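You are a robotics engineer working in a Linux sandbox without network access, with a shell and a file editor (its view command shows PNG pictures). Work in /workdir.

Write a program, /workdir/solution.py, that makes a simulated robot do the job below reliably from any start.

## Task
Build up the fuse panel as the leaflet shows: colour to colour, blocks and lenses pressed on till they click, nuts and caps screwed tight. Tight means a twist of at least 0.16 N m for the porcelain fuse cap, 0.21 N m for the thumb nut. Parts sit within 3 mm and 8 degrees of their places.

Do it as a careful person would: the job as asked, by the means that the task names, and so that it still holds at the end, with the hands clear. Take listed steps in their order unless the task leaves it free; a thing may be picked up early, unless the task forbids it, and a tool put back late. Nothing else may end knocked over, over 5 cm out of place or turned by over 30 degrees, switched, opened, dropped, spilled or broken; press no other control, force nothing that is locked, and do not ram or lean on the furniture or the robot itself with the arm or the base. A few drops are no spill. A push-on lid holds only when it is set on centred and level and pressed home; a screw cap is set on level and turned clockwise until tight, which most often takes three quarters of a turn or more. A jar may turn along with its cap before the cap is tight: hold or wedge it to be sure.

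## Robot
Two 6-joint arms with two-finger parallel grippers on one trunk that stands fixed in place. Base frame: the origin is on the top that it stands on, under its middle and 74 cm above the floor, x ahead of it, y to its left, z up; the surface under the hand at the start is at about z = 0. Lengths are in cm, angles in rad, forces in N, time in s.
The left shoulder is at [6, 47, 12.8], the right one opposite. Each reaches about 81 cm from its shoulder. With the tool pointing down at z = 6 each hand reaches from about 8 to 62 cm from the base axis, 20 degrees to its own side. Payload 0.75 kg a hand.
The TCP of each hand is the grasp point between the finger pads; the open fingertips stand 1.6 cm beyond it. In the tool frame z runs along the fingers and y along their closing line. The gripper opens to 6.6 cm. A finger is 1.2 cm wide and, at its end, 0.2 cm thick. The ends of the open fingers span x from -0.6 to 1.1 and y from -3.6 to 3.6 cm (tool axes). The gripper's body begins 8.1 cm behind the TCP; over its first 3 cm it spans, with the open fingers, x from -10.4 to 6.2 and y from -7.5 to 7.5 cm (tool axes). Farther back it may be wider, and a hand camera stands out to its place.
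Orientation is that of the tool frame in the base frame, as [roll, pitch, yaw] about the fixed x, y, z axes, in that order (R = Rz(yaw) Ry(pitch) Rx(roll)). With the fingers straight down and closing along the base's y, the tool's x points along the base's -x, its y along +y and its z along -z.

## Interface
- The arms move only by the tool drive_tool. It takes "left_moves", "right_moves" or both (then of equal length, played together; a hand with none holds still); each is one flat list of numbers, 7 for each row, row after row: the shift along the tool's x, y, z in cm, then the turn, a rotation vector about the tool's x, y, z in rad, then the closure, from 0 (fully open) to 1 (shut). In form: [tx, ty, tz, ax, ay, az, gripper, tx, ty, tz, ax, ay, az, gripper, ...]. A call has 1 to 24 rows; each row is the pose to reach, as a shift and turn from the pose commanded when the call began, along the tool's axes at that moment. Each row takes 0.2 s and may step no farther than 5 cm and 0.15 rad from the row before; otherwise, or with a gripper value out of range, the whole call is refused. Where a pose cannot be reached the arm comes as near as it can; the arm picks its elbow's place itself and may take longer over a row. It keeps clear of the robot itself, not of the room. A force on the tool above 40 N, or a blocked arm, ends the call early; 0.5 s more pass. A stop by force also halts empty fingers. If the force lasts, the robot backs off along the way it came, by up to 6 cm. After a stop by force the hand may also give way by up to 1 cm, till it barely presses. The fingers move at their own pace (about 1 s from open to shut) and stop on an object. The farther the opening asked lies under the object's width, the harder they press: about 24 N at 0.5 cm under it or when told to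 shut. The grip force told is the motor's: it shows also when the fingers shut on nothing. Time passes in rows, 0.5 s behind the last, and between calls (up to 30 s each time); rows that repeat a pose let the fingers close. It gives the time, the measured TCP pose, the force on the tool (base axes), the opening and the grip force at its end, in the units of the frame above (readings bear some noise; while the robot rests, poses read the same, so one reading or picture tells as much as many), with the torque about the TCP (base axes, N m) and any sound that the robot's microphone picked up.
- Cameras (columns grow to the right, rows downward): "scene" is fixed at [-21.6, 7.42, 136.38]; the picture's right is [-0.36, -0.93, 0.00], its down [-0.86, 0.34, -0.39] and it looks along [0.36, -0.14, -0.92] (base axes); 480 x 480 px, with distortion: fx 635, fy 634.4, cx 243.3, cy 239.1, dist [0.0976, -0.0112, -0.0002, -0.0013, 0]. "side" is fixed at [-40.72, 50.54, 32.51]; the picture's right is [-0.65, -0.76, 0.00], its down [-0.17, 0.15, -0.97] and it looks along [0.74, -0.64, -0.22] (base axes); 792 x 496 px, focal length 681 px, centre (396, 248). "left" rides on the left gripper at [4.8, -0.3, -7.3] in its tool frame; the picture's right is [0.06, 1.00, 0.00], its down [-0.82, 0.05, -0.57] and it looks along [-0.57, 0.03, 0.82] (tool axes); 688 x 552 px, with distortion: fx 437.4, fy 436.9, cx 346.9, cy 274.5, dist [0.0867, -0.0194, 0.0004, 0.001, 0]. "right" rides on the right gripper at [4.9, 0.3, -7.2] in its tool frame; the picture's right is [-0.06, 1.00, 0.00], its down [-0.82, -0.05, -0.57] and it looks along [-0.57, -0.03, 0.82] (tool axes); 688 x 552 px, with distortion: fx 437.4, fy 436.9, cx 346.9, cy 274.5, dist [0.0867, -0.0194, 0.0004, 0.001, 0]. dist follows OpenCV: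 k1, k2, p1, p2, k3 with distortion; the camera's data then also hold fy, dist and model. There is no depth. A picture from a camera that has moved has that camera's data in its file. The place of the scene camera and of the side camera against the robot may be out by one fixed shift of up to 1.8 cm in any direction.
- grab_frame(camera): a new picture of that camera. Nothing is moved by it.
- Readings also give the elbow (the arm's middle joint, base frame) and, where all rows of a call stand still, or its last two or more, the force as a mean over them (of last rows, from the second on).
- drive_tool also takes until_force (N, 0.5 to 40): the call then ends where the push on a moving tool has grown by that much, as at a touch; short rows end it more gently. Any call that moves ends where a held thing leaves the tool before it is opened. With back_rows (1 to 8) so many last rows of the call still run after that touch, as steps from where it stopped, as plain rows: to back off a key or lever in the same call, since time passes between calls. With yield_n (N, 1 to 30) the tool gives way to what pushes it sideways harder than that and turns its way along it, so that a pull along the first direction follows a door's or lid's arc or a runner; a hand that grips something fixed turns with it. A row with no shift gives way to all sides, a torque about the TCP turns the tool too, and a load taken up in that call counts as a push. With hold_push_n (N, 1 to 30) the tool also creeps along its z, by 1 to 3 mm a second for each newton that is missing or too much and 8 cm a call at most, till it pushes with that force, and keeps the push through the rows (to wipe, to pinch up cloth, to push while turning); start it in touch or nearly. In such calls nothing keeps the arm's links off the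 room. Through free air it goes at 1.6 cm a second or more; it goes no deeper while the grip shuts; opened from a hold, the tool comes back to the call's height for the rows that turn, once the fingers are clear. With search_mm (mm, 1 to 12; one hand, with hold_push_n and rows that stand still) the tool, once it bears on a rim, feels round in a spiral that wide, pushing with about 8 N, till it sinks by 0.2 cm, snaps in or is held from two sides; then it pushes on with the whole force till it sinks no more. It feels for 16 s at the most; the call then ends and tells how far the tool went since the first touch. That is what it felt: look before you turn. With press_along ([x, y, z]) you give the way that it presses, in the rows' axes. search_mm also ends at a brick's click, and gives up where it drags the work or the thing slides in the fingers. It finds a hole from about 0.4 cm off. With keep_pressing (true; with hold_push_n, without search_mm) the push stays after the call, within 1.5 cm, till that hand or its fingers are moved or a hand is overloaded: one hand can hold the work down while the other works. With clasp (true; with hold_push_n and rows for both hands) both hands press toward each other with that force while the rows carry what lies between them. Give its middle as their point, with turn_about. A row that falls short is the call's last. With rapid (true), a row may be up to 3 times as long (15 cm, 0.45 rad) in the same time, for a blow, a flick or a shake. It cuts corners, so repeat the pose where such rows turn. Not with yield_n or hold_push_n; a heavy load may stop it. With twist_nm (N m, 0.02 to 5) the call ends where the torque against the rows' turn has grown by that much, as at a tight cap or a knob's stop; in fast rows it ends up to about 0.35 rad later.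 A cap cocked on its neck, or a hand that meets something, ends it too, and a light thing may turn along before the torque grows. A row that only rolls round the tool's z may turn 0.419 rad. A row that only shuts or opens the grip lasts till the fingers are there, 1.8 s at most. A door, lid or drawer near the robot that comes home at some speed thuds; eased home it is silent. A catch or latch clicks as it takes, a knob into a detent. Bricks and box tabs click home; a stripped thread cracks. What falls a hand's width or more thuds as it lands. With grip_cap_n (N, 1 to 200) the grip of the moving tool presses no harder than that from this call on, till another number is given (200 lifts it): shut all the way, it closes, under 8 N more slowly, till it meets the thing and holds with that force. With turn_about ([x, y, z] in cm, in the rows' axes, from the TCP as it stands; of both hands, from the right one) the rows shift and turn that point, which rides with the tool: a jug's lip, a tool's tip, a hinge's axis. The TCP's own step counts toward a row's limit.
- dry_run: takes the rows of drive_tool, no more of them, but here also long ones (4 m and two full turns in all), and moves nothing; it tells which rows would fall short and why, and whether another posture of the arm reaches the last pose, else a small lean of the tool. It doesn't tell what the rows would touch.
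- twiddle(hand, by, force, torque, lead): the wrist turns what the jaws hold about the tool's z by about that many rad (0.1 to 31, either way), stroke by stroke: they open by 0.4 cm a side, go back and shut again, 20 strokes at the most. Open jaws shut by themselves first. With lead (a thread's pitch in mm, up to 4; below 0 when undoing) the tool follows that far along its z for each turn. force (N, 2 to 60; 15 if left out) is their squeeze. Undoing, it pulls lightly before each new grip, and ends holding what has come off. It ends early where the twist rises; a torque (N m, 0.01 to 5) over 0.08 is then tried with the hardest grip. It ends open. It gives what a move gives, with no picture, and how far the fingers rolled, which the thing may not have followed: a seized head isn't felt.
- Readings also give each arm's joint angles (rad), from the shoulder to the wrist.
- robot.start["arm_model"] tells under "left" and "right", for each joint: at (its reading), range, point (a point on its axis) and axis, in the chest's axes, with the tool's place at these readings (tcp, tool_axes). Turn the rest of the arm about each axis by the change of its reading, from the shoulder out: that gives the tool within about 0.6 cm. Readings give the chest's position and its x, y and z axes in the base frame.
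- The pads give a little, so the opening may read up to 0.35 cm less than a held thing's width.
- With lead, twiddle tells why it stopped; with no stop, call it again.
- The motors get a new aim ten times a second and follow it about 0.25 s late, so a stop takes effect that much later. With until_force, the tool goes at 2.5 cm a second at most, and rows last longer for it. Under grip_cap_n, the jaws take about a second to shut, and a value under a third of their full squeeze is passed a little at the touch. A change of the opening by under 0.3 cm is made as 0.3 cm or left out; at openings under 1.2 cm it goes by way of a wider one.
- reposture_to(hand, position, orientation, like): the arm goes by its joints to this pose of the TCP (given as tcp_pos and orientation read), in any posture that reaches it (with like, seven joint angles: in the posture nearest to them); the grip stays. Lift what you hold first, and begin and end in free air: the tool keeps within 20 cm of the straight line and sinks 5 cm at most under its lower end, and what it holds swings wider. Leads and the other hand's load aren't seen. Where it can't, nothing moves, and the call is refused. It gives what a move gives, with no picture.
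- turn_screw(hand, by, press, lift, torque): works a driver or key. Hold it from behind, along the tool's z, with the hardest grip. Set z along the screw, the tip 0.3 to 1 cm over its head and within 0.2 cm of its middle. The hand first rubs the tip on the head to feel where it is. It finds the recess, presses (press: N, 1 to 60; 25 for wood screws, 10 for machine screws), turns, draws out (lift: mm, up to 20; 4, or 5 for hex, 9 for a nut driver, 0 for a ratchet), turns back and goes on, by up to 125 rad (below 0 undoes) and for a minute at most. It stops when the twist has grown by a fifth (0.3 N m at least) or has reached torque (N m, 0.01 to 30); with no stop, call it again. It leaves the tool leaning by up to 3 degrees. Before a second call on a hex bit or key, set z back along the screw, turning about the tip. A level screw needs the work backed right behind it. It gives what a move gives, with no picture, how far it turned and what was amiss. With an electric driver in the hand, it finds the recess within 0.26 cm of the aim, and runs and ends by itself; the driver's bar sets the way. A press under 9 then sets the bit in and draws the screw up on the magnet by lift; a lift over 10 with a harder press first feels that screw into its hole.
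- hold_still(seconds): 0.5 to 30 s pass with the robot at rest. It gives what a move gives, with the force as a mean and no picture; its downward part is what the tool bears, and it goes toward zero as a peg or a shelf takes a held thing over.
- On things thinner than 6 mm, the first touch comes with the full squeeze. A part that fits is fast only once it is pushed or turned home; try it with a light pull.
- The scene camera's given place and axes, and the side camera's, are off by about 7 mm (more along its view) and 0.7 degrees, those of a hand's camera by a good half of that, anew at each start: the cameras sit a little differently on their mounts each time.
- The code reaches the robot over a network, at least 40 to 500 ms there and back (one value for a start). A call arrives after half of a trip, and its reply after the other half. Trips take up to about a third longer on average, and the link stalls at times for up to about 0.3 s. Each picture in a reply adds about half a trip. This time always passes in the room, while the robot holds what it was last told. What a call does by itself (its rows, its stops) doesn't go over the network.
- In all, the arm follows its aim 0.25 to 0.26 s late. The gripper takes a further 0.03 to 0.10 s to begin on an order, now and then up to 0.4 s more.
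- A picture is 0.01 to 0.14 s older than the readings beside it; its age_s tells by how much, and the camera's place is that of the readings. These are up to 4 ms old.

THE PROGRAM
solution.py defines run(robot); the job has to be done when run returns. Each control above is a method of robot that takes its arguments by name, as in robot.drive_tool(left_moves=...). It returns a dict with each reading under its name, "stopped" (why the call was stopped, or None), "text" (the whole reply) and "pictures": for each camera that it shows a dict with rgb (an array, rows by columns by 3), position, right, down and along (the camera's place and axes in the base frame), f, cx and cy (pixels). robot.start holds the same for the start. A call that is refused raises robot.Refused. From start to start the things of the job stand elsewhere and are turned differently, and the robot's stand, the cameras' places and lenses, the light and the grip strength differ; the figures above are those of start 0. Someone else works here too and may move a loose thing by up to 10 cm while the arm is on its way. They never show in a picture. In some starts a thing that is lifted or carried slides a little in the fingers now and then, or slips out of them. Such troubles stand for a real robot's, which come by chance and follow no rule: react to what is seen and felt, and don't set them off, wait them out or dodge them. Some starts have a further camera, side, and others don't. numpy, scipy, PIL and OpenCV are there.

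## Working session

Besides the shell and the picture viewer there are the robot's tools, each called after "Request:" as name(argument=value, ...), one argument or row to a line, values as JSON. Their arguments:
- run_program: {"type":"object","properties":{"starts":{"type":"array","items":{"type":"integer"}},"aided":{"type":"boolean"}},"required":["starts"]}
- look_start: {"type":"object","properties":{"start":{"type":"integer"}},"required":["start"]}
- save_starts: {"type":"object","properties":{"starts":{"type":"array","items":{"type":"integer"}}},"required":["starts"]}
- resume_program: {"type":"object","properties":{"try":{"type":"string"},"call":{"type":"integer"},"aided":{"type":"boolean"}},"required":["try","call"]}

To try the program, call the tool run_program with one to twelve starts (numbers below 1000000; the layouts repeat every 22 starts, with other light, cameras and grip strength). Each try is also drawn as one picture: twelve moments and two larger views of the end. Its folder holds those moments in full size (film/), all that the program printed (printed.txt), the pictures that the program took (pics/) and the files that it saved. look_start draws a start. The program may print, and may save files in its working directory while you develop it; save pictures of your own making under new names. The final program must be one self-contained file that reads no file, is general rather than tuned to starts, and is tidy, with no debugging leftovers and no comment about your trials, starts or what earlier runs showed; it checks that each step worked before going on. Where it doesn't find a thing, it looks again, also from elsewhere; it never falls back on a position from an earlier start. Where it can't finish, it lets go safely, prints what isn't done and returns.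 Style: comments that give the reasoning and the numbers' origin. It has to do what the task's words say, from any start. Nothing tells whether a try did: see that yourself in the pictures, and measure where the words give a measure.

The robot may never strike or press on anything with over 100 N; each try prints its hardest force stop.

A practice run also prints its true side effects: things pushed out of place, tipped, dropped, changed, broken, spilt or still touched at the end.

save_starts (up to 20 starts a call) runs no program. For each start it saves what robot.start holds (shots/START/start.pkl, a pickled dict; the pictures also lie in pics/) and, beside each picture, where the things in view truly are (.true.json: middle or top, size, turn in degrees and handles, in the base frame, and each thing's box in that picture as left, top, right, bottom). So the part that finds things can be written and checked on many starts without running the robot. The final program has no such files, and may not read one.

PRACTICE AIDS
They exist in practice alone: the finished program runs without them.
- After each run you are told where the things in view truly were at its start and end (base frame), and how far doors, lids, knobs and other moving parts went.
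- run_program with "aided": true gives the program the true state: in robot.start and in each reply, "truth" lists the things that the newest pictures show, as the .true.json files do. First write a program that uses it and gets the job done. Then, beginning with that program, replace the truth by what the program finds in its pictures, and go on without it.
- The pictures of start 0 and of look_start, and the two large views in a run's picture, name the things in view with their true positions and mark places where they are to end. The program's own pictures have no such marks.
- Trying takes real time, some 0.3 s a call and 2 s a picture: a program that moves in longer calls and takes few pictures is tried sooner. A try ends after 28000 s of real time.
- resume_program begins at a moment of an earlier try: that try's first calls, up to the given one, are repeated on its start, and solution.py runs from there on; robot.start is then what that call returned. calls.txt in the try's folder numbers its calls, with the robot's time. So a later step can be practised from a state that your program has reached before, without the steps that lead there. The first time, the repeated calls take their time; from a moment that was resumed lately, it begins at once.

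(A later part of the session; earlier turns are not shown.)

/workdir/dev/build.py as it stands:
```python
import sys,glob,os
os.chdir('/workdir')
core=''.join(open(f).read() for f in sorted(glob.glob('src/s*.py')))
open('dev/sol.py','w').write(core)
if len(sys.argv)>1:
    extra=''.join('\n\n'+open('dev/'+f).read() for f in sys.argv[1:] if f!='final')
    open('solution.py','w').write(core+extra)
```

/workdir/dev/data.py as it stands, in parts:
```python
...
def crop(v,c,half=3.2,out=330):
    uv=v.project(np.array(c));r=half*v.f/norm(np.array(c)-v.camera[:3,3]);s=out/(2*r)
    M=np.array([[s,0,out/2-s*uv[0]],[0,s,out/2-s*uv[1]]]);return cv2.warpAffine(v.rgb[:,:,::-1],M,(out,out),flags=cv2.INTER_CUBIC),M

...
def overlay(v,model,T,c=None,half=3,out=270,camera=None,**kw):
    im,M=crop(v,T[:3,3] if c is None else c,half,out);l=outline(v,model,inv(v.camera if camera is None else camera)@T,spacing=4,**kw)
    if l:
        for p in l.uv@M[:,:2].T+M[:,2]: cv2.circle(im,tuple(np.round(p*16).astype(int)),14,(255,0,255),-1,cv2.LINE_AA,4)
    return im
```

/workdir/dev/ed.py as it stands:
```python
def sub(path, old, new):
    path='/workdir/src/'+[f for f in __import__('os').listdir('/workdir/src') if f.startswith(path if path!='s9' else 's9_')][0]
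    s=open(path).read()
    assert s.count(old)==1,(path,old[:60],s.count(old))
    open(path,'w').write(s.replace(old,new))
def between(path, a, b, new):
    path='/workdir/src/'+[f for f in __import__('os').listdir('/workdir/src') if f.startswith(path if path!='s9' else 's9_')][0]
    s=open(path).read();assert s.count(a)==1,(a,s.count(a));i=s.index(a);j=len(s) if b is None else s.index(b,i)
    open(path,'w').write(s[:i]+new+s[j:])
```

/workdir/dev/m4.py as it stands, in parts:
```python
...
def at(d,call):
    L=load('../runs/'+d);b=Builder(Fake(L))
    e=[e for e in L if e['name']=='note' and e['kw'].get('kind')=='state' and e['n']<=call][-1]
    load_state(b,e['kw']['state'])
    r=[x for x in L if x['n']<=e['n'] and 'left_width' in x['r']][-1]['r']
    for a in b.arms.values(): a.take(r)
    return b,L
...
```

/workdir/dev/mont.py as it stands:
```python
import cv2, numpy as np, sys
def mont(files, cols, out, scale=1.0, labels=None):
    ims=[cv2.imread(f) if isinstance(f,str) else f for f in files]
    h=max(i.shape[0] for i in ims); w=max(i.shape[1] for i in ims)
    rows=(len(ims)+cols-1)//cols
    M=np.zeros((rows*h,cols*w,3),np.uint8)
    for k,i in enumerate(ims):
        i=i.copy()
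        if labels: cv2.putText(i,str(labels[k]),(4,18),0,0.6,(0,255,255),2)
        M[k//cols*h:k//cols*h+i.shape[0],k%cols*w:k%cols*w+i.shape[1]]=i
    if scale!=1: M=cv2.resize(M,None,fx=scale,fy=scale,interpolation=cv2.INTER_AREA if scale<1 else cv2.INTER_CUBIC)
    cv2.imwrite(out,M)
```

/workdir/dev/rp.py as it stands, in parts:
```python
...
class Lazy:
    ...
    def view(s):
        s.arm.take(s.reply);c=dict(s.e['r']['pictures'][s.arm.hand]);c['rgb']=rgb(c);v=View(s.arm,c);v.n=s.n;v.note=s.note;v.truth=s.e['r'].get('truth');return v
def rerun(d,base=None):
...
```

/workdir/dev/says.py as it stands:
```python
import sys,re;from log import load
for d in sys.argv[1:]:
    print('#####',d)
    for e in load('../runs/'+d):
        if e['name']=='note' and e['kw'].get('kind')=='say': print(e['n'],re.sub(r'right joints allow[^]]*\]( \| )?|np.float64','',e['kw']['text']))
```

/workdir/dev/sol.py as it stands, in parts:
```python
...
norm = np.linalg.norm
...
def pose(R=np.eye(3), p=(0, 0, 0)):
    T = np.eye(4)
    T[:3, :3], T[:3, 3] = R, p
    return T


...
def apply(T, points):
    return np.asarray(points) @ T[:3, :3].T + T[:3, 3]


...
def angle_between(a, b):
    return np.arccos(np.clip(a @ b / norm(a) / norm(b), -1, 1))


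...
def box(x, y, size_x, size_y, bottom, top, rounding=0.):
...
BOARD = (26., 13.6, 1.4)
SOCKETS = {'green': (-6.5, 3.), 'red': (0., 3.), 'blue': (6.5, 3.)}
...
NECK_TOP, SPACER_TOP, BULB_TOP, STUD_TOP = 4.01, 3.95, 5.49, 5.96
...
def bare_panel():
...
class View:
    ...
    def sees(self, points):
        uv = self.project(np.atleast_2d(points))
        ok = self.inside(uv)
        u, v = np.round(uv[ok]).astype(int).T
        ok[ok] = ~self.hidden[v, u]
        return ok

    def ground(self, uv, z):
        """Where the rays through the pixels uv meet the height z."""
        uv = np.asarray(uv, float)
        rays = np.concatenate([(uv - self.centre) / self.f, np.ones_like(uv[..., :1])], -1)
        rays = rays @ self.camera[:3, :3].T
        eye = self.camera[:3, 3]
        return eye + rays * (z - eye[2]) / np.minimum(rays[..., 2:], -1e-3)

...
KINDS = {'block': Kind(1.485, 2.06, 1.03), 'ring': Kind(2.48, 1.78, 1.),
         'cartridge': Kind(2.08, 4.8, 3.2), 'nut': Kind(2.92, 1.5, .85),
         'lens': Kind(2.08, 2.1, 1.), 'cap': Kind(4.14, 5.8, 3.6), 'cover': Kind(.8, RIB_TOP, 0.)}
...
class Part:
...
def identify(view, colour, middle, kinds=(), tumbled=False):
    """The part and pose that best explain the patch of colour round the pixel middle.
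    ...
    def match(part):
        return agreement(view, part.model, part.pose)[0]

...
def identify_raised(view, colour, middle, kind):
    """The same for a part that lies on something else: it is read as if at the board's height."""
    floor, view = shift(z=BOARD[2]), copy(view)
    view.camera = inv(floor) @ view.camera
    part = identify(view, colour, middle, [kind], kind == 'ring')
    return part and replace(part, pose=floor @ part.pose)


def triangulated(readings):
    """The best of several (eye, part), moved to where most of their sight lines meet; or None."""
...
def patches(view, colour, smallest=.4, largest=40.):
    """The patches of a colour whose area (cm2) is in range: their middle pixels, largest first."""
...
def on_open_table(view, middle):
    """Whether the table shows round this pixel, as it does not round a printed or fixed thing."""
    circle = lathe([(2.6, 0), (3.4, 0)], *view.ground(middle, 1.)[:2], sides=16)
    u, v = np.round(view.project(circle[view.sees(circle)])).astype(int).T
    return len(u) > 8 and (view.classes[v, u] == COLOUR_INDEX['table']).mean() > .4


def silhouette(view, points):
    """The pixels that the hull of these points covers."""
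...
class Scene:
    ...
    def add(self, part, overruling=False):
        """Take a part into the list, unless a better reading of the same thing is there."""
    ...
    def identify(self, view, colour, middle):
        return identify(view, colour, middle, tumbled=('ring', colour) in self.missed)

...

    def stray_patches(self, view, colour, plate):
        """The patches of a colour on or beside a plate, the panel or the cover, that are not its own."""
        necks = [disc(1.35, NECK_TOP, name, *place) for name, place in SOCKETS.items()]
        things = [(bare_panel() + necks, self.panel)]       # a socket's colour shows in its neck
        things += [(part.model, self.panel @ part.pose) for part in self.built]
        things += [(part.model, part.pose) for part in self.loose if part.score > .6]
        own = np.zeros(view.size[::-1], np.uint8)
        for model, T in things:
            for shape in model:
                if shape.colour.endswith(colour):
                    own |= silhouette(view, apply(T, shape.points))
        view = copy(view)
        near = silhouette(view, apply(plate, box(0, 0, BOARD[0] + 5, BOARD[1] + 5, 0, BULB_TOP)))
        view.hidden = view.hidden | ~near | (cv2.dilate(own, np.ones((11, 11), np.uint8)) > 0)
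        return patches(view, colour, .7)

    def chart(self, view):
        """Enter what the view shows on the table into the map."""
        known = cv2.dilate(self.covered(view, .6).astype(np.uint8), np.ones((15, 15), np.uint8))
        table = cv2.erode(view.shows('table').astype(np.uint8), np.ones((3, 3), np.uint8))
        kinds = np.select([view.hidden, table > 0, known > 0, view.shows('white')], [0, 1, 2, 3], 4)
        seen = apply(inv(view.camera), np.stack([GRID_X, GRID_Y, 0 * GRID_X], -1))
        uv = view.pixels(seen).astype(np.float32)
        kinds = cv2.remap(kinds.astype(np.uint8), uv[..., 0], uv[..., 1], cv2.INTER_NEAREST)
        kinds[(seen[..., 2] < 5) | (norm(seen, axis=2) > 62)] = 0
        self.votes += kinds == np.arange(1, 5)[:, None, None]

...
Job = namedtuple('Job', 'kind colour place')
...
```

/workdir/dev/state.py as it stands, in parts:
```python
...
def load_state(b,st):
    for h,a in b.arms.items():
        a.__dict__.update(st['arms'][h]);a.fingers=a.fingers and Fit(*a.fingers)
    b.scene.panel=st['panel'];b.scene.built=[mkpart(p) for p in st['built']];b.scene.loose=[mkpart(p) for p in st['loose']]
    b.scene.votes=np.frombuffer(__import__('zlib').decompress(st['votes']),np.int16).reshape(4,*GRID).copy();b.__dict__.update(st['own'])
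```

```bash
cd /workdir/dev; for s in 4 6 8 11 13 16; do echo "== $s"; python3 says.py 016_start$s | grep -E "DROPPED|FAILED| stray" | sed -E 's/np.float64//g; s/array//g; s/, \[[0-9.]+, -[0-9.]+\], -?[0-9.]+\)$//' | cut -c1-210; done
```

```text
== 4
149 DROPPED block [-19.81   7.21   8.86] truth ([(([1.14, 1.22]), 90, [0.0, 1.5])]
247 DROPPED ring [-12.04 -13.8   11.42] truth ([(([-7.17,  5.78]), 90, [0.0, 2.5]), (([-3.04,  1.59]), 0, [0.0, 1.8])]
388 DROPPED ring [  3.88 -24.33   4.31] truth ([(([1.91, 1.8 ]), 0, [0.0, 1.8])]
467 DROPPED cartridge [-0.32 -7.03 11.72] truth ([(([ -9.08, -10.48]), 90, [-0.4, 2.5]), (([-0.11, -3.9 ]), 90, [-0.1, 2.2])]
570  stray None truth ([(([ -0.43, -10.94]), 90, [-0.1, 2.2])]
652  stray None truth ([(([ -0.43, -10.94]), 90, [-0.1, 2.2])]
701 FAILED Job(kind='cartridge', colour='red', place=(0.0, 3.0)) no red cartridge is to be had
721 DROPPED cover [-28.84  -3.84   5.53] truth ([(([-0.1 ,  0.02]), 0, [0.0, 1.7])]
771 DROPPED nut [-10.65   6.23   9.71] truth ([]
947 DROPPED lens [-14.81  13.37   8.49] truth ([(([ 0.26, -3.12]), 90, [-0.4, 2.5]), (([-1.34, 13.92]), 0, [0.0, 2.1])]
== 6
151 DROPPED block [ 9.5  22.85 22.9 ] truth ([(([ 1.31, -0.26]), 90, [0.4, 1.9])]
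196  stray ('blue block', ([10.6 , 22.71,  1.33]), ([ 0.15,  0.99, -0.  ]), '0.90') truth ([]
314 DROPPED ring [-17.88  -5.96   7.34] truth None
438 DROPPED ring [-14.59 -11.99   4.21] truth ([(([ 0.9 , -0.25]), 0, [0.0, 1.8])]
491 DROPPED cartridge [-4.83 -9.6   8.64] truth ([(([-0.3 ,  0.01]), 0, [0.0, 4.8])]
553 DROPPED cover [-1.29 16.07  4.14] truth ([(([0.01, 0.01]), 0, [0.0, 1.7])]
607 DROPPED nut [ 7.18 -1.19 11.13] truth ([(([-0.33, -1.69]), 88, [3.8, 7.8])]
784 DROPPED lens [ 1.37 -1.75  8.82] truth ([(([ 2.28, -1.59]), 90, [4.0, 6.9])]
== 8
132 DROPPED block [-0.35  9.9   9.21] truth ([(([-9.05,  0.9 ]), 76, [0.0, 2.0])]
177  stray None truth ([(([-9.4, 10.8]), 76, [0.0, 2.0])]
256  stray None truth ([(([-9.4, 10.8]), 76, [0.0, 2.0])]
336  stray None truth ([(([-9.4, 10.8]), 76, [0.0, 2.0])]
383 FAILED Job(kind='block', colour='blue', place=(-10.8, 2.6)) no blue block is to be had
426 DROPPED ring [-23.34 -12.55   7.68] truth ([(([0.04, 0.15]), 0, [0.0, 1.8]), (([ 9.94, -0.75]), 0, [0.0, 1.8])]
508 DROPPED ring [-6.6   1.65  9.66] truth ([(([0.1 , 1.35]), 0, [3.1, 4.9]), (([-0.1 , -2.95]), 180, [1.5, 3.3])]
547  stray ('red ring', ([-6.74, -1.37,  2.38]), ([0., 0., 1.]), '0.89') truth ([(([-6.5,  3. ]), 0, [3.1, 4.9]), (([-6.7, -1.3]), 180, [1.5, 3.3])]
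647 DROPPED cartridge [-16.96 -17.82   4.2 ] truth ([(([0.36, 0.32]), 0, [0.0, 4.8])]
708 DROPPED cover [ 1.99 17.62  5.64] truth ([(([0.01, 0.08]), 0, [0.0, 1.7])]
760 DROPPED nut [30.36 19.94  5.81] truth ([(([-0.06,  0.16]), 0, [0.0, 1.5])]
903 DROPPED lens [  7.85 -17.13   6.42] truth ([(([-7.85,  0.43]), 0, [0.0, 2.1]), (([11.05,  9.23]), 0, [0.0, 2.1])]
== 11
136 DROPPED block [-1.32 13.41 17.32] truth ([(([-5.04, -5.6 ]), 0, [0.0, 2.1])]
170  stray ('blue block', ([-6.3,  8. ,  0.7]), ([-0.,  0.,  1.]), '0.59') truth ([(([-6.36,  7.81]), 0, [0.0, 2.1])]
239 DROPPED ring [-17.82  -4.46   8.17] truth ([(([ 0.62, -0.64]), 0, [0.0, 1.8])]
327 DROPPED ring [-12.52  -0.75   9.28] truth ([(([5.97, 3.66]), 0, [3.1, 4.9]), (([-7.78, -4.6 ]), 90, [-0.5, 3.0])]
481 DROPPED cartridge [-4.57  2.55  9.37] truth ([(([-0.17, -4.97]), 90, [1.2, 3.9])]
517  stray ('red cartridge', ([-5.35, -2.18,  2.72]), ([ 0.28,  0.96, -0.  ]), '0.78') truth ([(([-4.74, -2.42]), 90, [1.2, 3.9])]
546  stray ('red cartridge', ([-5.37, -2.07,  2.72]), ([ 0.31,  0.95, -0.  ]), '0.80') truth ([(([-4.74, -2.32]), 90, [1.3, 3.8])]
574  stray ('red cartridge', ([-5.55, -1.94,  2.71]), ([ 0.32,  0.95, -0.  ]), '0.78') truth ([(([-4.94, -2.31]), 90, [1.3, 3.8])]
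579 FAILED Job(kind='cartridge', colour='red', place=(0.0, 3.0)) the red cartridge could not be taken off the panel
595 DROPPED cover [-1.31 16.4   4.05] truth ([(([-0.1 ,  0.22]), 0, [0.0, 1.7])]
647 DROPPED nut [-3.5   0.21  9.85] truth ([(([-0.43,  3.56]), 180, [4.4, 5.9])]
818 DROPPED lens [25.5   2.99  5.01] truth ([(([-3.26, 10.52]), 0, [0.0, 2.1]), (([1.59, 1.63]), 90, [-0.4, 2.5])]
== 13
133 DROPPED block [35.96 11.97  5.99] truth ([(([4.29, 0.16]), 180, [0.0, 2.1])]
259 DROPPED ring [-12.33  -6.36   8.43] truth ([(([-0.05, -0.19]), 0, [1.5, 3.3]), (([-13.25,   6.05]), 0, [0.0, 1.8]), (([-4.42, 13.35]), 0, [0.0, 1.8])]
362  stray None truth ([(([-12.39,  -6.55]), 0, [1.5, 3.3])]
623  stray None truth ([(([-12.39,  -6.55]), 0, [1.5, 3.3])]
703 FAILED Job(kind='ring', colour='green', place=(-6.5, 3.0)) no green ring is to be had
750 DROPPED ring [-15.68 -14.51   7.64] truth ([(([3.3 , 7.96]), 0, [1.5, 3.3]), (([0.14, 0.06]), 0, [0.0, 1.8])]
831 DROPPED cartridge [-8.68 -4.12  9.04] truth ([(([0.2, 0.4]), 0, [1.5, 6.3])]
870  stray ('red cartridge', ([-8.46, -3.84,  4.67]), ([ 0., -0.,  1.]), '0.78') truth ([(([-8.48, -3.72]), 0, [1.5, 6.3])]
927 DROPPED cover [ 1.59 16.44  4.09] truth ([(([ 0.06, -0.02]), 0, [0.0, 1.7])]
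983 DROPPED nut [-4.93 -0.67  9.79] truth ([(([ -0.46, -11.88]), 0, [0.0, 1.5]), (([-1.57,  3.83]), 120, [2.6, 7.0])]
1138 DROPPED lens [12.56  3.78  8.75] truth ([]
== 16
149 DROPPED block [ 20.23 -22.89   7.94] truth ([(([ 4.19, -6.29]), 90, [0.0, 1.5]), (([-10.21,  -0.94]), 90, [0.0, 1.5])]
264 DROPPED ring [-6.67  2.97 10.96] truth ([(([0.12, 0.02]), 47, [2.6, 6.4])]
311  stray None truth ([(([-6.55,  2.99]), 47, [2.6, 6.4])]
421  stray None truth ([(([-6.55,  2.99]), 47, [2.6, 6.4])]
504  stray None truth ([(([-6.55,  2.99]), 47, [2.6, 6.4])]
552 FAILED Job(kind='ring', colour='green', place=(-6.5, 3.0)) no green ring is to be had
588 DROPPED ring [-5.25 26.59  8.08] truth ([(([-0.11, -0.08]), 0, [0.0, 1.8]), (([ 8.42, -1.93]), 0, [0.0, 1.8])]
662 DROPPED cartridge [-5.11 26.29  5.68] truth ([(([-7.97, 12.29]), 0, [0.0, 4.8]), (([ 2.62, -3.93]), 90, [-0.4, 2.5])]
768 DROPPED cover [23.69  9.37  5.54] truth ([(([0.25, 0.15]), 0, [0.0, 1.7])]
818 DROPPED nut [18.82 -8.76  8.89] truth ([(([0.03, 0.19]), 0, [0.0, 1.5]), (([ 2.86, -7.16]), 0, [0.0, 1.5])]
956 DROPPED lens [ 5.26 -7.91  8.85] truth ([(([ 2.29, -0.86]), 90, [-0.2, 2.3]), (([-6.82, -5.72]), 0, [0.0, 2.1])]
```

```bash
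cd /workdir/dev; python3 says.py 016_start4 | awk '$1>=467 && $1<=572' | cut -c1-200 | head -30; cat > st4.py <<'EOF'
from m4 import *
from mont import mont
import sys
d,a,z,name=sys.argv[1],int(sys.argv[2]),int(sys.argv[3]),sys.argv[4]
colour,kind=name.split()[0],name.split()[-1]
b0,L=at(d,a);L,b,V,S=rerun(d);b.scene=b0.scene;ims=[];lab=[]
for lz in V:
    if a<=lz.n<=z:
        v=lz.view();T=[x for x in L if x['n']<=lz.n+2 and x['r'].get('truth')][-1]['r']['truth']
        if 'c' not in dir():
            c=[np.array(t['centre']) for x in L if a<=x['n']<=z for t in x['r'].get('truth') or [] if t['name']==name]
            c=c[-1]
        if v.sees(c)[0] and norm(c-v.camera[:3,3])<40:
            ms=[m for m in patches(v,colour) if norm(v.ground(m,c[2])-c)<2.5]
            sp=[m for m in b.scene.stray_patches(v,colour,b.scene.panel) if norm(v.ground(m,c[2])-c)<2.5]
            if len(sys.argv)>5: p=sp and identify_raised(v,colour,sp[0],kind)
            else: p=ms and identify(v,colour,ms[0],tumbled=kind=='ring')
            t='%d %s%s%s'%(lz.n,'p'*len(ms),'s'*len(sp),'T'*bool(ms and on_open_table(v,ms[0])))
            if not p: ims.append(crop(v,c,4,240)[0]);lab.append(t);continue
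            ims.append(overlay(v,p.model,p.pose,c,4,240));lab.append(t+' %s %.2f'%(p.kind[:3],p.score))
mont(ims[:16],8,'../v/st4_%s.png'%d[9:],1,lab[:16]);print(len(ims))
EOF
python3 st4.py 016_start4 468 575 "red fuse cartridge"; python3 st4.py 016_start8 133 200 "blue terminal block" r; python3 st4.py 016_start13 260 370 "green gauge ring" r;  python3 st4.py 016_start16 265 315 "green gauge ring" r; python3 - <<'EOF'
import cv2,numpy as np
I=[cv2.imread('/workdir/v/st4_%d.png'%s) for s in (4,8,13,16)];w=max(i.shape[1] for i in I)
cv2.imwrite('/workdir/v/st4.png',np.vstack([np.pad(i,((0,6),(0,w-i.shape[1]),(0,0))) for i in I]))
EOF
```

```text
467 DROPPED cartridge [-0.32 -7.03 11.72] truth ([(array([ -9.08, -10.48]), 90, [-0.4, 2.5]), (array([-0.11, -3.9 ]), 90, [-0.1, 2.2])], [15.3, -22.7], 177.0)
467 TROUBLE staged ['build', 'build', 'install', 'insert']
468  search cartridge red [ 16.04 -15.15]
471  empty_hands
476  seated cartridge [ 0.06 -0.02  0.23] tilt 2.7 q 0.11 True truth ([], [15.3, -22.7], 177.0)
479  seated cartridge [0.04 0.1  0.68] tilt 11.0 q 0.19 False truth ([], [15.3, -22.7], 177.0)
482  seated cartridge [-0.01 -0.    0.05] tilt 2.6 q 0.17 True truth ([], [15.3, -22.7], 177.0)
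482  search cartridge red [ 15.7  -10.9    1.03]
535 TROUBLE no red cartridge is to be had ['build', 'build', 'fetch', 'choose']
535  empty_hands
542  seated cartridge [ 0.07 -0.05  0.44] tilt 3.1 q 0.14 False truth ([], [15.3, -22.7], 177.0)
545  seated cartridge [0.17 0.06 0.28] tilt 9.7 q 0.21 False truth ([], [15.3, -22.7], 177.0)
548  seated cartridge [ 0.01  0.02 -0.1 ] tilt 1.7 q 0.15 True truth ([], [15.3, -22.7], 177.0)
548  salvage cartridge
550    set_opening 6.60  tips [ 3.23  5.5  17.79] tilt 0.1 q6 0.386 F [-0.2, -2.6, -1.7] tw -0.019 w 6.60/0 
570  stray None truth ([(array([ -0.43, -10.94]), 90, [-0.1, 2.2])], [15.3, -22.7], 177.0)
570  search cartridge red [ 15.7  -10.9    1.03]
17
11
14
13
```

View /workdir/v/st4.png

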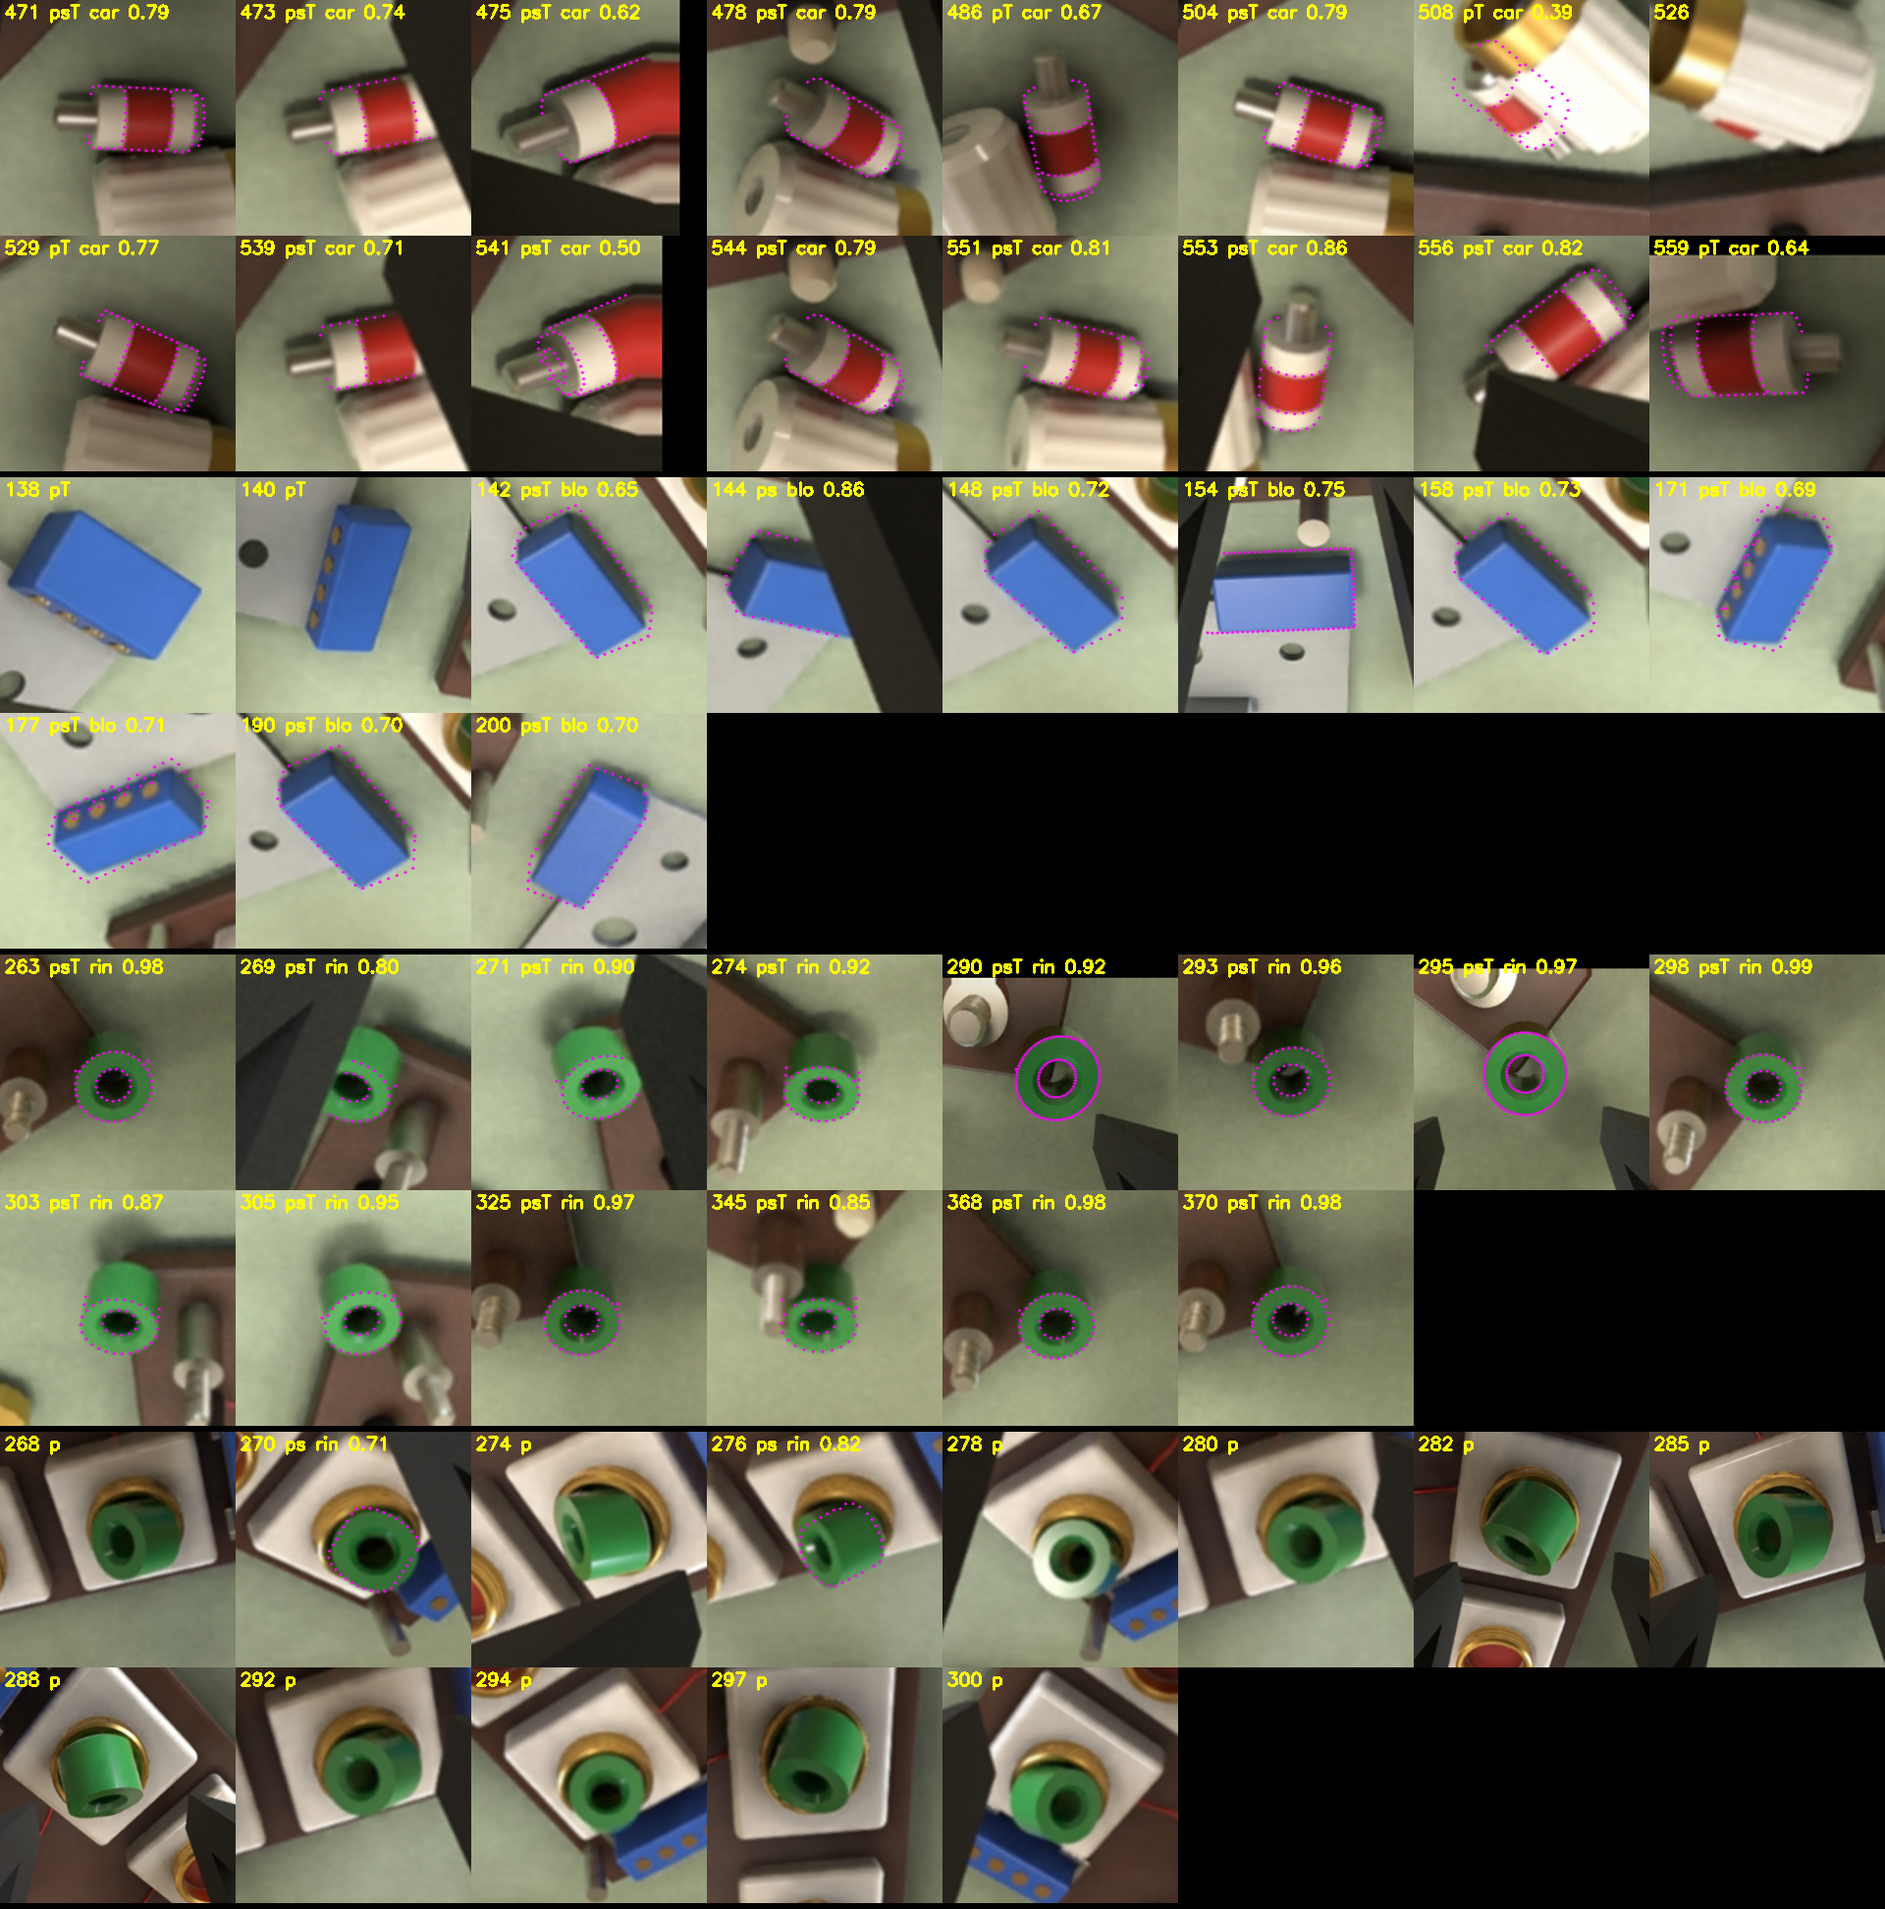

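```bash
cd /workdir/dev; python3 says.py 016_start11 | awk '$1>=515 && $1<=580' | grep -v seated | cut -c1-170 | head -30; python3 says.py 016_start13 | awk '$1>=260 && $1<=365' | grep -v seated | cut -c1-170 | head -30;  python3 says.py 016_start8 | awk '$1>=133 && $1<=205' | grep -v seated | cut -c1-170 | head -30
```

```text
517  stray ('red cartridge', array([-5.35, -2.18,  2.72]), array([ 0.28,  0.96, -0.  ]), '0.78') truth ([(array([-4.74, -2.42]), 90, [1.2, 3.9])], [27.3, -14.7], -89.0)
520    slide 0.30 {'until_force': 10} tips [-5.17 -1.9   2.3 ] tilt 0.0 q6 1.361 F [0.0, -1.8, 3.3] tw -0.052 w 5.62/0 
521    set_opening 0.00  tips [-5.34 -1.8   2.73] tilt 0.6 q6 1.361 F [-0.4, -1.5, 8.1] tw -0.022 w 3.67/33 
522    set_opening 5.60  tips [-5.29 -1.83  2.76] tilt 0.4 q6 1.361 F [-1.4, -2.4, 0.0] tw -0.020 w 5.57/0 
523    slide  tips [-5.07 -1.91  5.29] tilt 1.0 q6 1.361 F [0.6, 0.9, -1.8] tw 0.019 w 5.57/0 
523 TROUBLE the red cartridge could not be taken off the panel ['run', 'build', 'build', 'salvage']
523  empty_hands
535  salvage cartridge
537    set_opening 6.60  tips [ 5.4  -3.34 17.88] tilt 0.2 q6 -0.037 F [1.2, 1.2, 0.1] tw 0.041 w 6.58/0 
546  stray ('red cartridge', array([-5.37, -2.07,  2.72]), array([ 0.31,  0.95, -0.  ]), '0.80') truth ([(array([-4.74, -2.32]), 90, [1.3, 3.8])], [27.3, -14.7], -89.0)
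548    slide 0.30 {'until_force': 10} tips [-5.61 -2.22  2.42] tilt 0.1 q6 -1.733 F [-1.9, -2.8, 0.9] tw -0.010 w 5.57/0 STOP 7 force
549    set_opening 0.00  tips [-5.77 -2.2   2.77] tilt 0.4 q6 -1.733 F [-1.7, -2.7, 5.8] tw 0.007 w 3.67/33 
550    set_opening 5.60  tips [-5.7  -2.23  2.79] tilt 0.1 q6 -1.733 F [-0.5, -0.5, 0.2] tw 0.010 w 5.57/0 
551    slide  tips [-5.45 -2.47  5.27] tilt 0.6 q6 -1.733 F [1.5, 2.2, -1.5] tw 0.020 w 5.57/0 
551 TROUBLE the red cartridge could not be taken off the panel ['run', 'build', 'build', 'salvage']
551  empty_hands
563  salvage cartridge
565    set_opening 6.60  tips [ 5.22 -3.29 17.75] tilt 0.5 q6 -0.049 F [2.1, 3.4, 0.6] tw -0.021 w 6.58/0 
574  stray ('red cartridge', array([-5.55, -1.94,  2.71]), array([ 0.32,  0.95, -0.  ]), '0.78') truth ([(array([-4.94, -2.31]), 90, [1.3, 3.8])], [27.3, -14.7], -89.0)
576    slide 0.30 {'until_force': 10} tips [-5.63 -2.23  2.33] tilt 0.2 q6 -1.731 F [-0.3, -1.5, 5.1] tw 0.028 w 5.59/1 
577    set_opening 0.00  tips [-5.72 -2.2   2.76] tilt 0.4 q6 -1.731 F [-1.6, -3.5, 10.3] tw -0.044 w 3.67/33 
578    set_opening 5.60  tips [-5.69 -2.2   2.78] tilt 0.3 q6 -1.731 F [-0.2, -1.2, 0.7] tw 0.000 w 5.57/0 
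579    slide  tips [-5.55 -2.36  5.07] tilt 0.7 q6 -1.731 F [-0.3, 1.6, -1.5] tw 0.031 w 5.57/0 
579 TROUBLE the red cartridge could not be taken off the panel ['run', 'build', 'build', 'salvage']
579 FAILED Job(kind='cartridge', colour='red', place=(0.0, 3.0)) the red cartridge could not be taken off the panel
579  empty_hands
580 @@ job ('cover', 'grey') call 580 t 1023.0
580  choose grey cover cost 0.1 right tilt 0 None
260  search ring green [21.51 -2.59]
274  empty_hands
288  choose green ring cost 0.7 right tilt 0 None
290  inspect right green ring [21.81 -1.91  1.01] 0.83 -> None
290  search ring green [21.81 -1.91]
293  picked green ring False
293  choose green ring cost 0.4 right tilt 0 None
295  inspect right green ring [20.37 -2.26  1.  ] 0.70 -> None
295  search ring green [20.37 -2.26]
303  picked green ring False
303  choose green ring cost 15.2 left tilt 0 [12.5  0.   1. ]
305  choose green ring cost 15.2 left tilt 0 [12.5  0.   1. ]
307  inspect left green ring [33.02 32.2   1.  ] 0.79 -> None
307  search ring green [33.02 32.2 ]
320  picked green ring False
320  search ring green [33.08 32.72  1.22]
325 TROUBLE no green ring is to be had ['build', 'build', 'fetch', 'choose']
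325  empty_hands
340  salvage ring
342    set_opening 6.60  tips [ 5.5  -4.04 17.93] tilt 0.2 q6 -0.028 F [2.1, 4.6, 0.2] tw -0.029 w 6.60/0 
362  stray None truth ([(array([-12.39,  -6.55]), 0, [1.5, 3.3])], [28.0, -14.9], -86.0)
362  search ring green [33.08 32.72  1.22]
133  search block blue [ 37.81 -15.91]
146  empty_hands
155  salvage block
157    set_opening 6.60  tips [ 6.   -3.19 17.37] tilt 0.4 q6 -0.054 F [2.5, 1.7, -0.3] tw -0.027 w 6.57/0 
177  stray None truth ([(array([-9.4, 10.8]), 76, [0.0, 2.0])], [27.4, -15.9], -90.0)
177  search block blue [ 46 -48]
```

```bash
cd /workdir/dev; cat > /tmp/e10.py <<'EOF'
from ed import *
between('s6',"    def stray_patches(self","    def chart(self",'''    def stray_patches(self, view, kind, colour, plate):
        """The patches of colour on or beside a plate, panel or cover, that may be a part of this sort."""
        things = [(bare_panel(), self.panel)]
        things += [(part.model, self.panel @ part.pose) for part in self.built]
        things += [(part.model, part.pose) for part in self.loose if part.kind != kind]
        own = np.zeros(view.size[::-1], np.uint8)
        for model, T in things:
            for shape in model:
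                if shape.colour.endswith(colour):
                    own |= silhouette(view, apply(T, shape.points))
        view = copy(view)
        near = silhouette(view, apply(plate, box(0, 0, BOARD[0] + 5, BOARD[1] + 5, 0, BULB_TOP)))
        view.hidden = view.hidden | ~near | (cv2.dilate(own, np.ones((11, 11), np.uint8)) > 0)
        return patches(view, colour, .7)

''')
EOF
PYTHONPATH=. python3 /tmp/e10.py; python3 build.py; cat > st5.py <<'EOF'
from m4 import *
import re
def cases(runs):
    for d in runs:
        L,b,V,S=rerun(d);seen=set()
        for e in L:
            if e['name']=='note' and e['kw'].get('kind')=='state': st=e['kw']['state']
            if e['name']=='note' and e['kw'].get('kind')=='say':
                t=e['kw']['text'];m=re.match(r"@@ job \('(\w+)', '(\w+)'",t)
                if m: job=m.groups()
                if t.startswith(' salvage'): n0=e['n']
                if t.startswith(' stray') and job not in seen:
                    load_state(b,st);seen.add(job)
                    yield d,e['n'],Job(*job,(0,0)),b,[lz for lz in V if n0<lz.n<=e['n']],[x for x in L if x['n']<=e['n'] and x['r'].get('truth')][-1]['r']['truth']
if __name__=='__main__':
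  for d,n,job,b,V,tr in cases(['016_start%d'%s for s in (4,6,8,11,13,16)]+['015_start%d'%s for s in (0,1,2,3,5,7)]):
    if job.kind in('lens','nut'): continue
    plates=[b.scene.panel]*4+[p.pose for p in b.scene.loose if p.kind=='cover']*4;txt='';rd=[]
    for lz,plate in zip(V,plates):
        v=lz.view();ms=b.scene.stray_patches(v,job.kind,job.colour,plate)
        ps=[identify_raised(v,job.colour,uv,job.kind) for uv in ms[:3]];ps=[p for p in ps if p and p.score>.4]
        neck=apply(b.scene.panel,[*SOCKETS[job.colour],3.5])
        txt+='%s|'%(','.join('%.2f%s'%(p.score,'n'*int(angle_between(p.waist-v.camera[:3,3],neck-v.camera[:3,3])<.045)) for p in ps))
        rd+=[(v.camera[:3,3],p) for p in ps if p.score>.45]
    p=triangulated(rd)
    T=[t for t in tr if job.kind in t['name'] and job.colour in t['name']]
    print(d[2:],n,job.kind,txt,[(np.array(t['centre']),t['tilt']) for t in T],'->',p and (apply(p.pose,[0,0,KINDS[p.kind].height/2]),round(np.degrees(angle_between(p.pose[:3,2],Z)))))
EOF
python3 st5.py 2>&1 | sed 's/array//g'
```

```text
6_start4 570 cartridge 0.70|0.80|0.65|||||| [(([ 16.3, -11.8,   1.1]), 90)] -> (([ 16.21, -11.97,   1.47]), 90)
6_start6 196 block ||||0.90||0.80|| [(([ 45.8, -22. ,   1.2]), 90)] -> (([ 45.47, -21.84,   1.25]), 90)
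6_start8 177 block 0.73|||||0.71||0.69| [(([38.2, -6.5,  1. ]), 76)] -> (([38.21, -6.85,  0.71]), 90)
6_start8 547 ring 0.78,0.56n|0.82,0.48n|0.89,0.43n|0.85,0.48n| [(([26.1, -9.2,  2.4]), 180)] -> (([26.15, -9.56,  2.29]), 0)
6_start11 170 block 0.60|0.41n,0.57|0.52|0.83| [(([35. , -8.2,  1.1]), 0)] -> (([34.81, -7.97,  0.68]), 0)
6_start11 517 cartridge 0.78|0.76|0.72|0.69| [(([ 24.8, -10. ,   2.6]), 90)] -> (([24.43, -9.96,  2.72]), 90)
6_start13 362 ring 0.48n|0.85,0.51n|0.55n|0.57n||||| [(([20.6, -3. ,  2.4]), 0)] -> (([30.91, -8.22,  3.72]), 90)
6_start13 870 cartridge |0.75|0.76,0.76|0.79| [(([23.7, -6.7,  3.9]), 0)] -> (([23.91, -6.71,  3.88]), 0)
6_start16 311 ring 0.64n|0.74n|0.47n|0.56n||||| [(([  9. , -15.9,   4.5]), 47)] -> (([  8.61, -16.13,   4.53]), 90)
5_start0 163 block ||0.85|0.85| [(([29.5, -3.5,  2.9]), 90)] -> (([30.14, -3.45,  2.78]), 90)
5_start0 274 ring |0.52n||0.50n| [(([ 41.7, -15.7,   1.6]), 90)] -> (([ 32.1 , -14.6 ,   3.73]), 0)
5_start0 387 cartridge |0.50||| [(([37.9, -8.1,  1.4]), 89)] -> None
5_start1 187 block ||0.85|| [(([ 35. , -13.8,   0.9]), 77)] -> None
5_start1 276 ring 0.46n|0.72,0.48n|0.63n|| [(([ 20.5, -16.6,   2.4]), 180)] -> (([ 14.27, -20.92,   3.81]), 90)
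5_start1 411 cartridge 0.42,0.42||0.50|0.48| [(([  9.2, -22.2,   5.5]), 0)] -> (([  9.16, -21.93,   5.63]), 0)
5_start2 191 block |||| [(([ 41.6, -19.3,   1.2]), 90)] -> None
5_start2 270 ring |0.50n|0.83|0.51| [(([ 25.2, -16.4,   4.5]), 40)] -> (([ 25.05, -16.17,   4.29]), 90)
5_start2 402 cartridge 0.62|0.64|0.65|0.48| [(([ 20.8, -26.1,   2.6]), 90)] -> (([ 20.58, -25.79,   2.73]), 90)
5_start3 360 ring 0.53n|0.53n||0.50n| [(([ 58.7, -47.1,   0.9]), 180)] -> (([ 19.23, -12.45,   3.51]), 90)
5_start3 454 cartridge |||| [(([ 29.4, -21.6,   1.4]), 91)] -> None
5_start5 281 ring 0.86|0.84,0.47n|0.84|0.55| [(([ 26.4, -17.7,   2.4]), 0)] -> (([ 25.79, -17.46,   2.18]), 0)
5_start5 392 cartridge 0.61|0.79|0.63|| [(([ 25.4, -22.5,   2.6]), 90)] -> (([ 24.78, -22.28,   2.8 ]), 90)
5_start7 184 block |0.42n|0.75|0.90| [(([20.9, -1.2,  2.3]), 90)] -> (([20.63, -1.17,  2.16]), 90)
5_start7 297 ring 0.84|0.60,0.44n||0.69,0.55n| [(([ 28.2, -15.9,   4. ]), 3)] -> (([ 27.92, -15.92,   3.94]), 0)
5_start7 403 cartridge 0.56,0.45|0.58||0.58,0.57| [(([ 28.5, -18.2,   5.5]), 0)] -> (([ 28.35, -18.19,   5.39]), 0)
```

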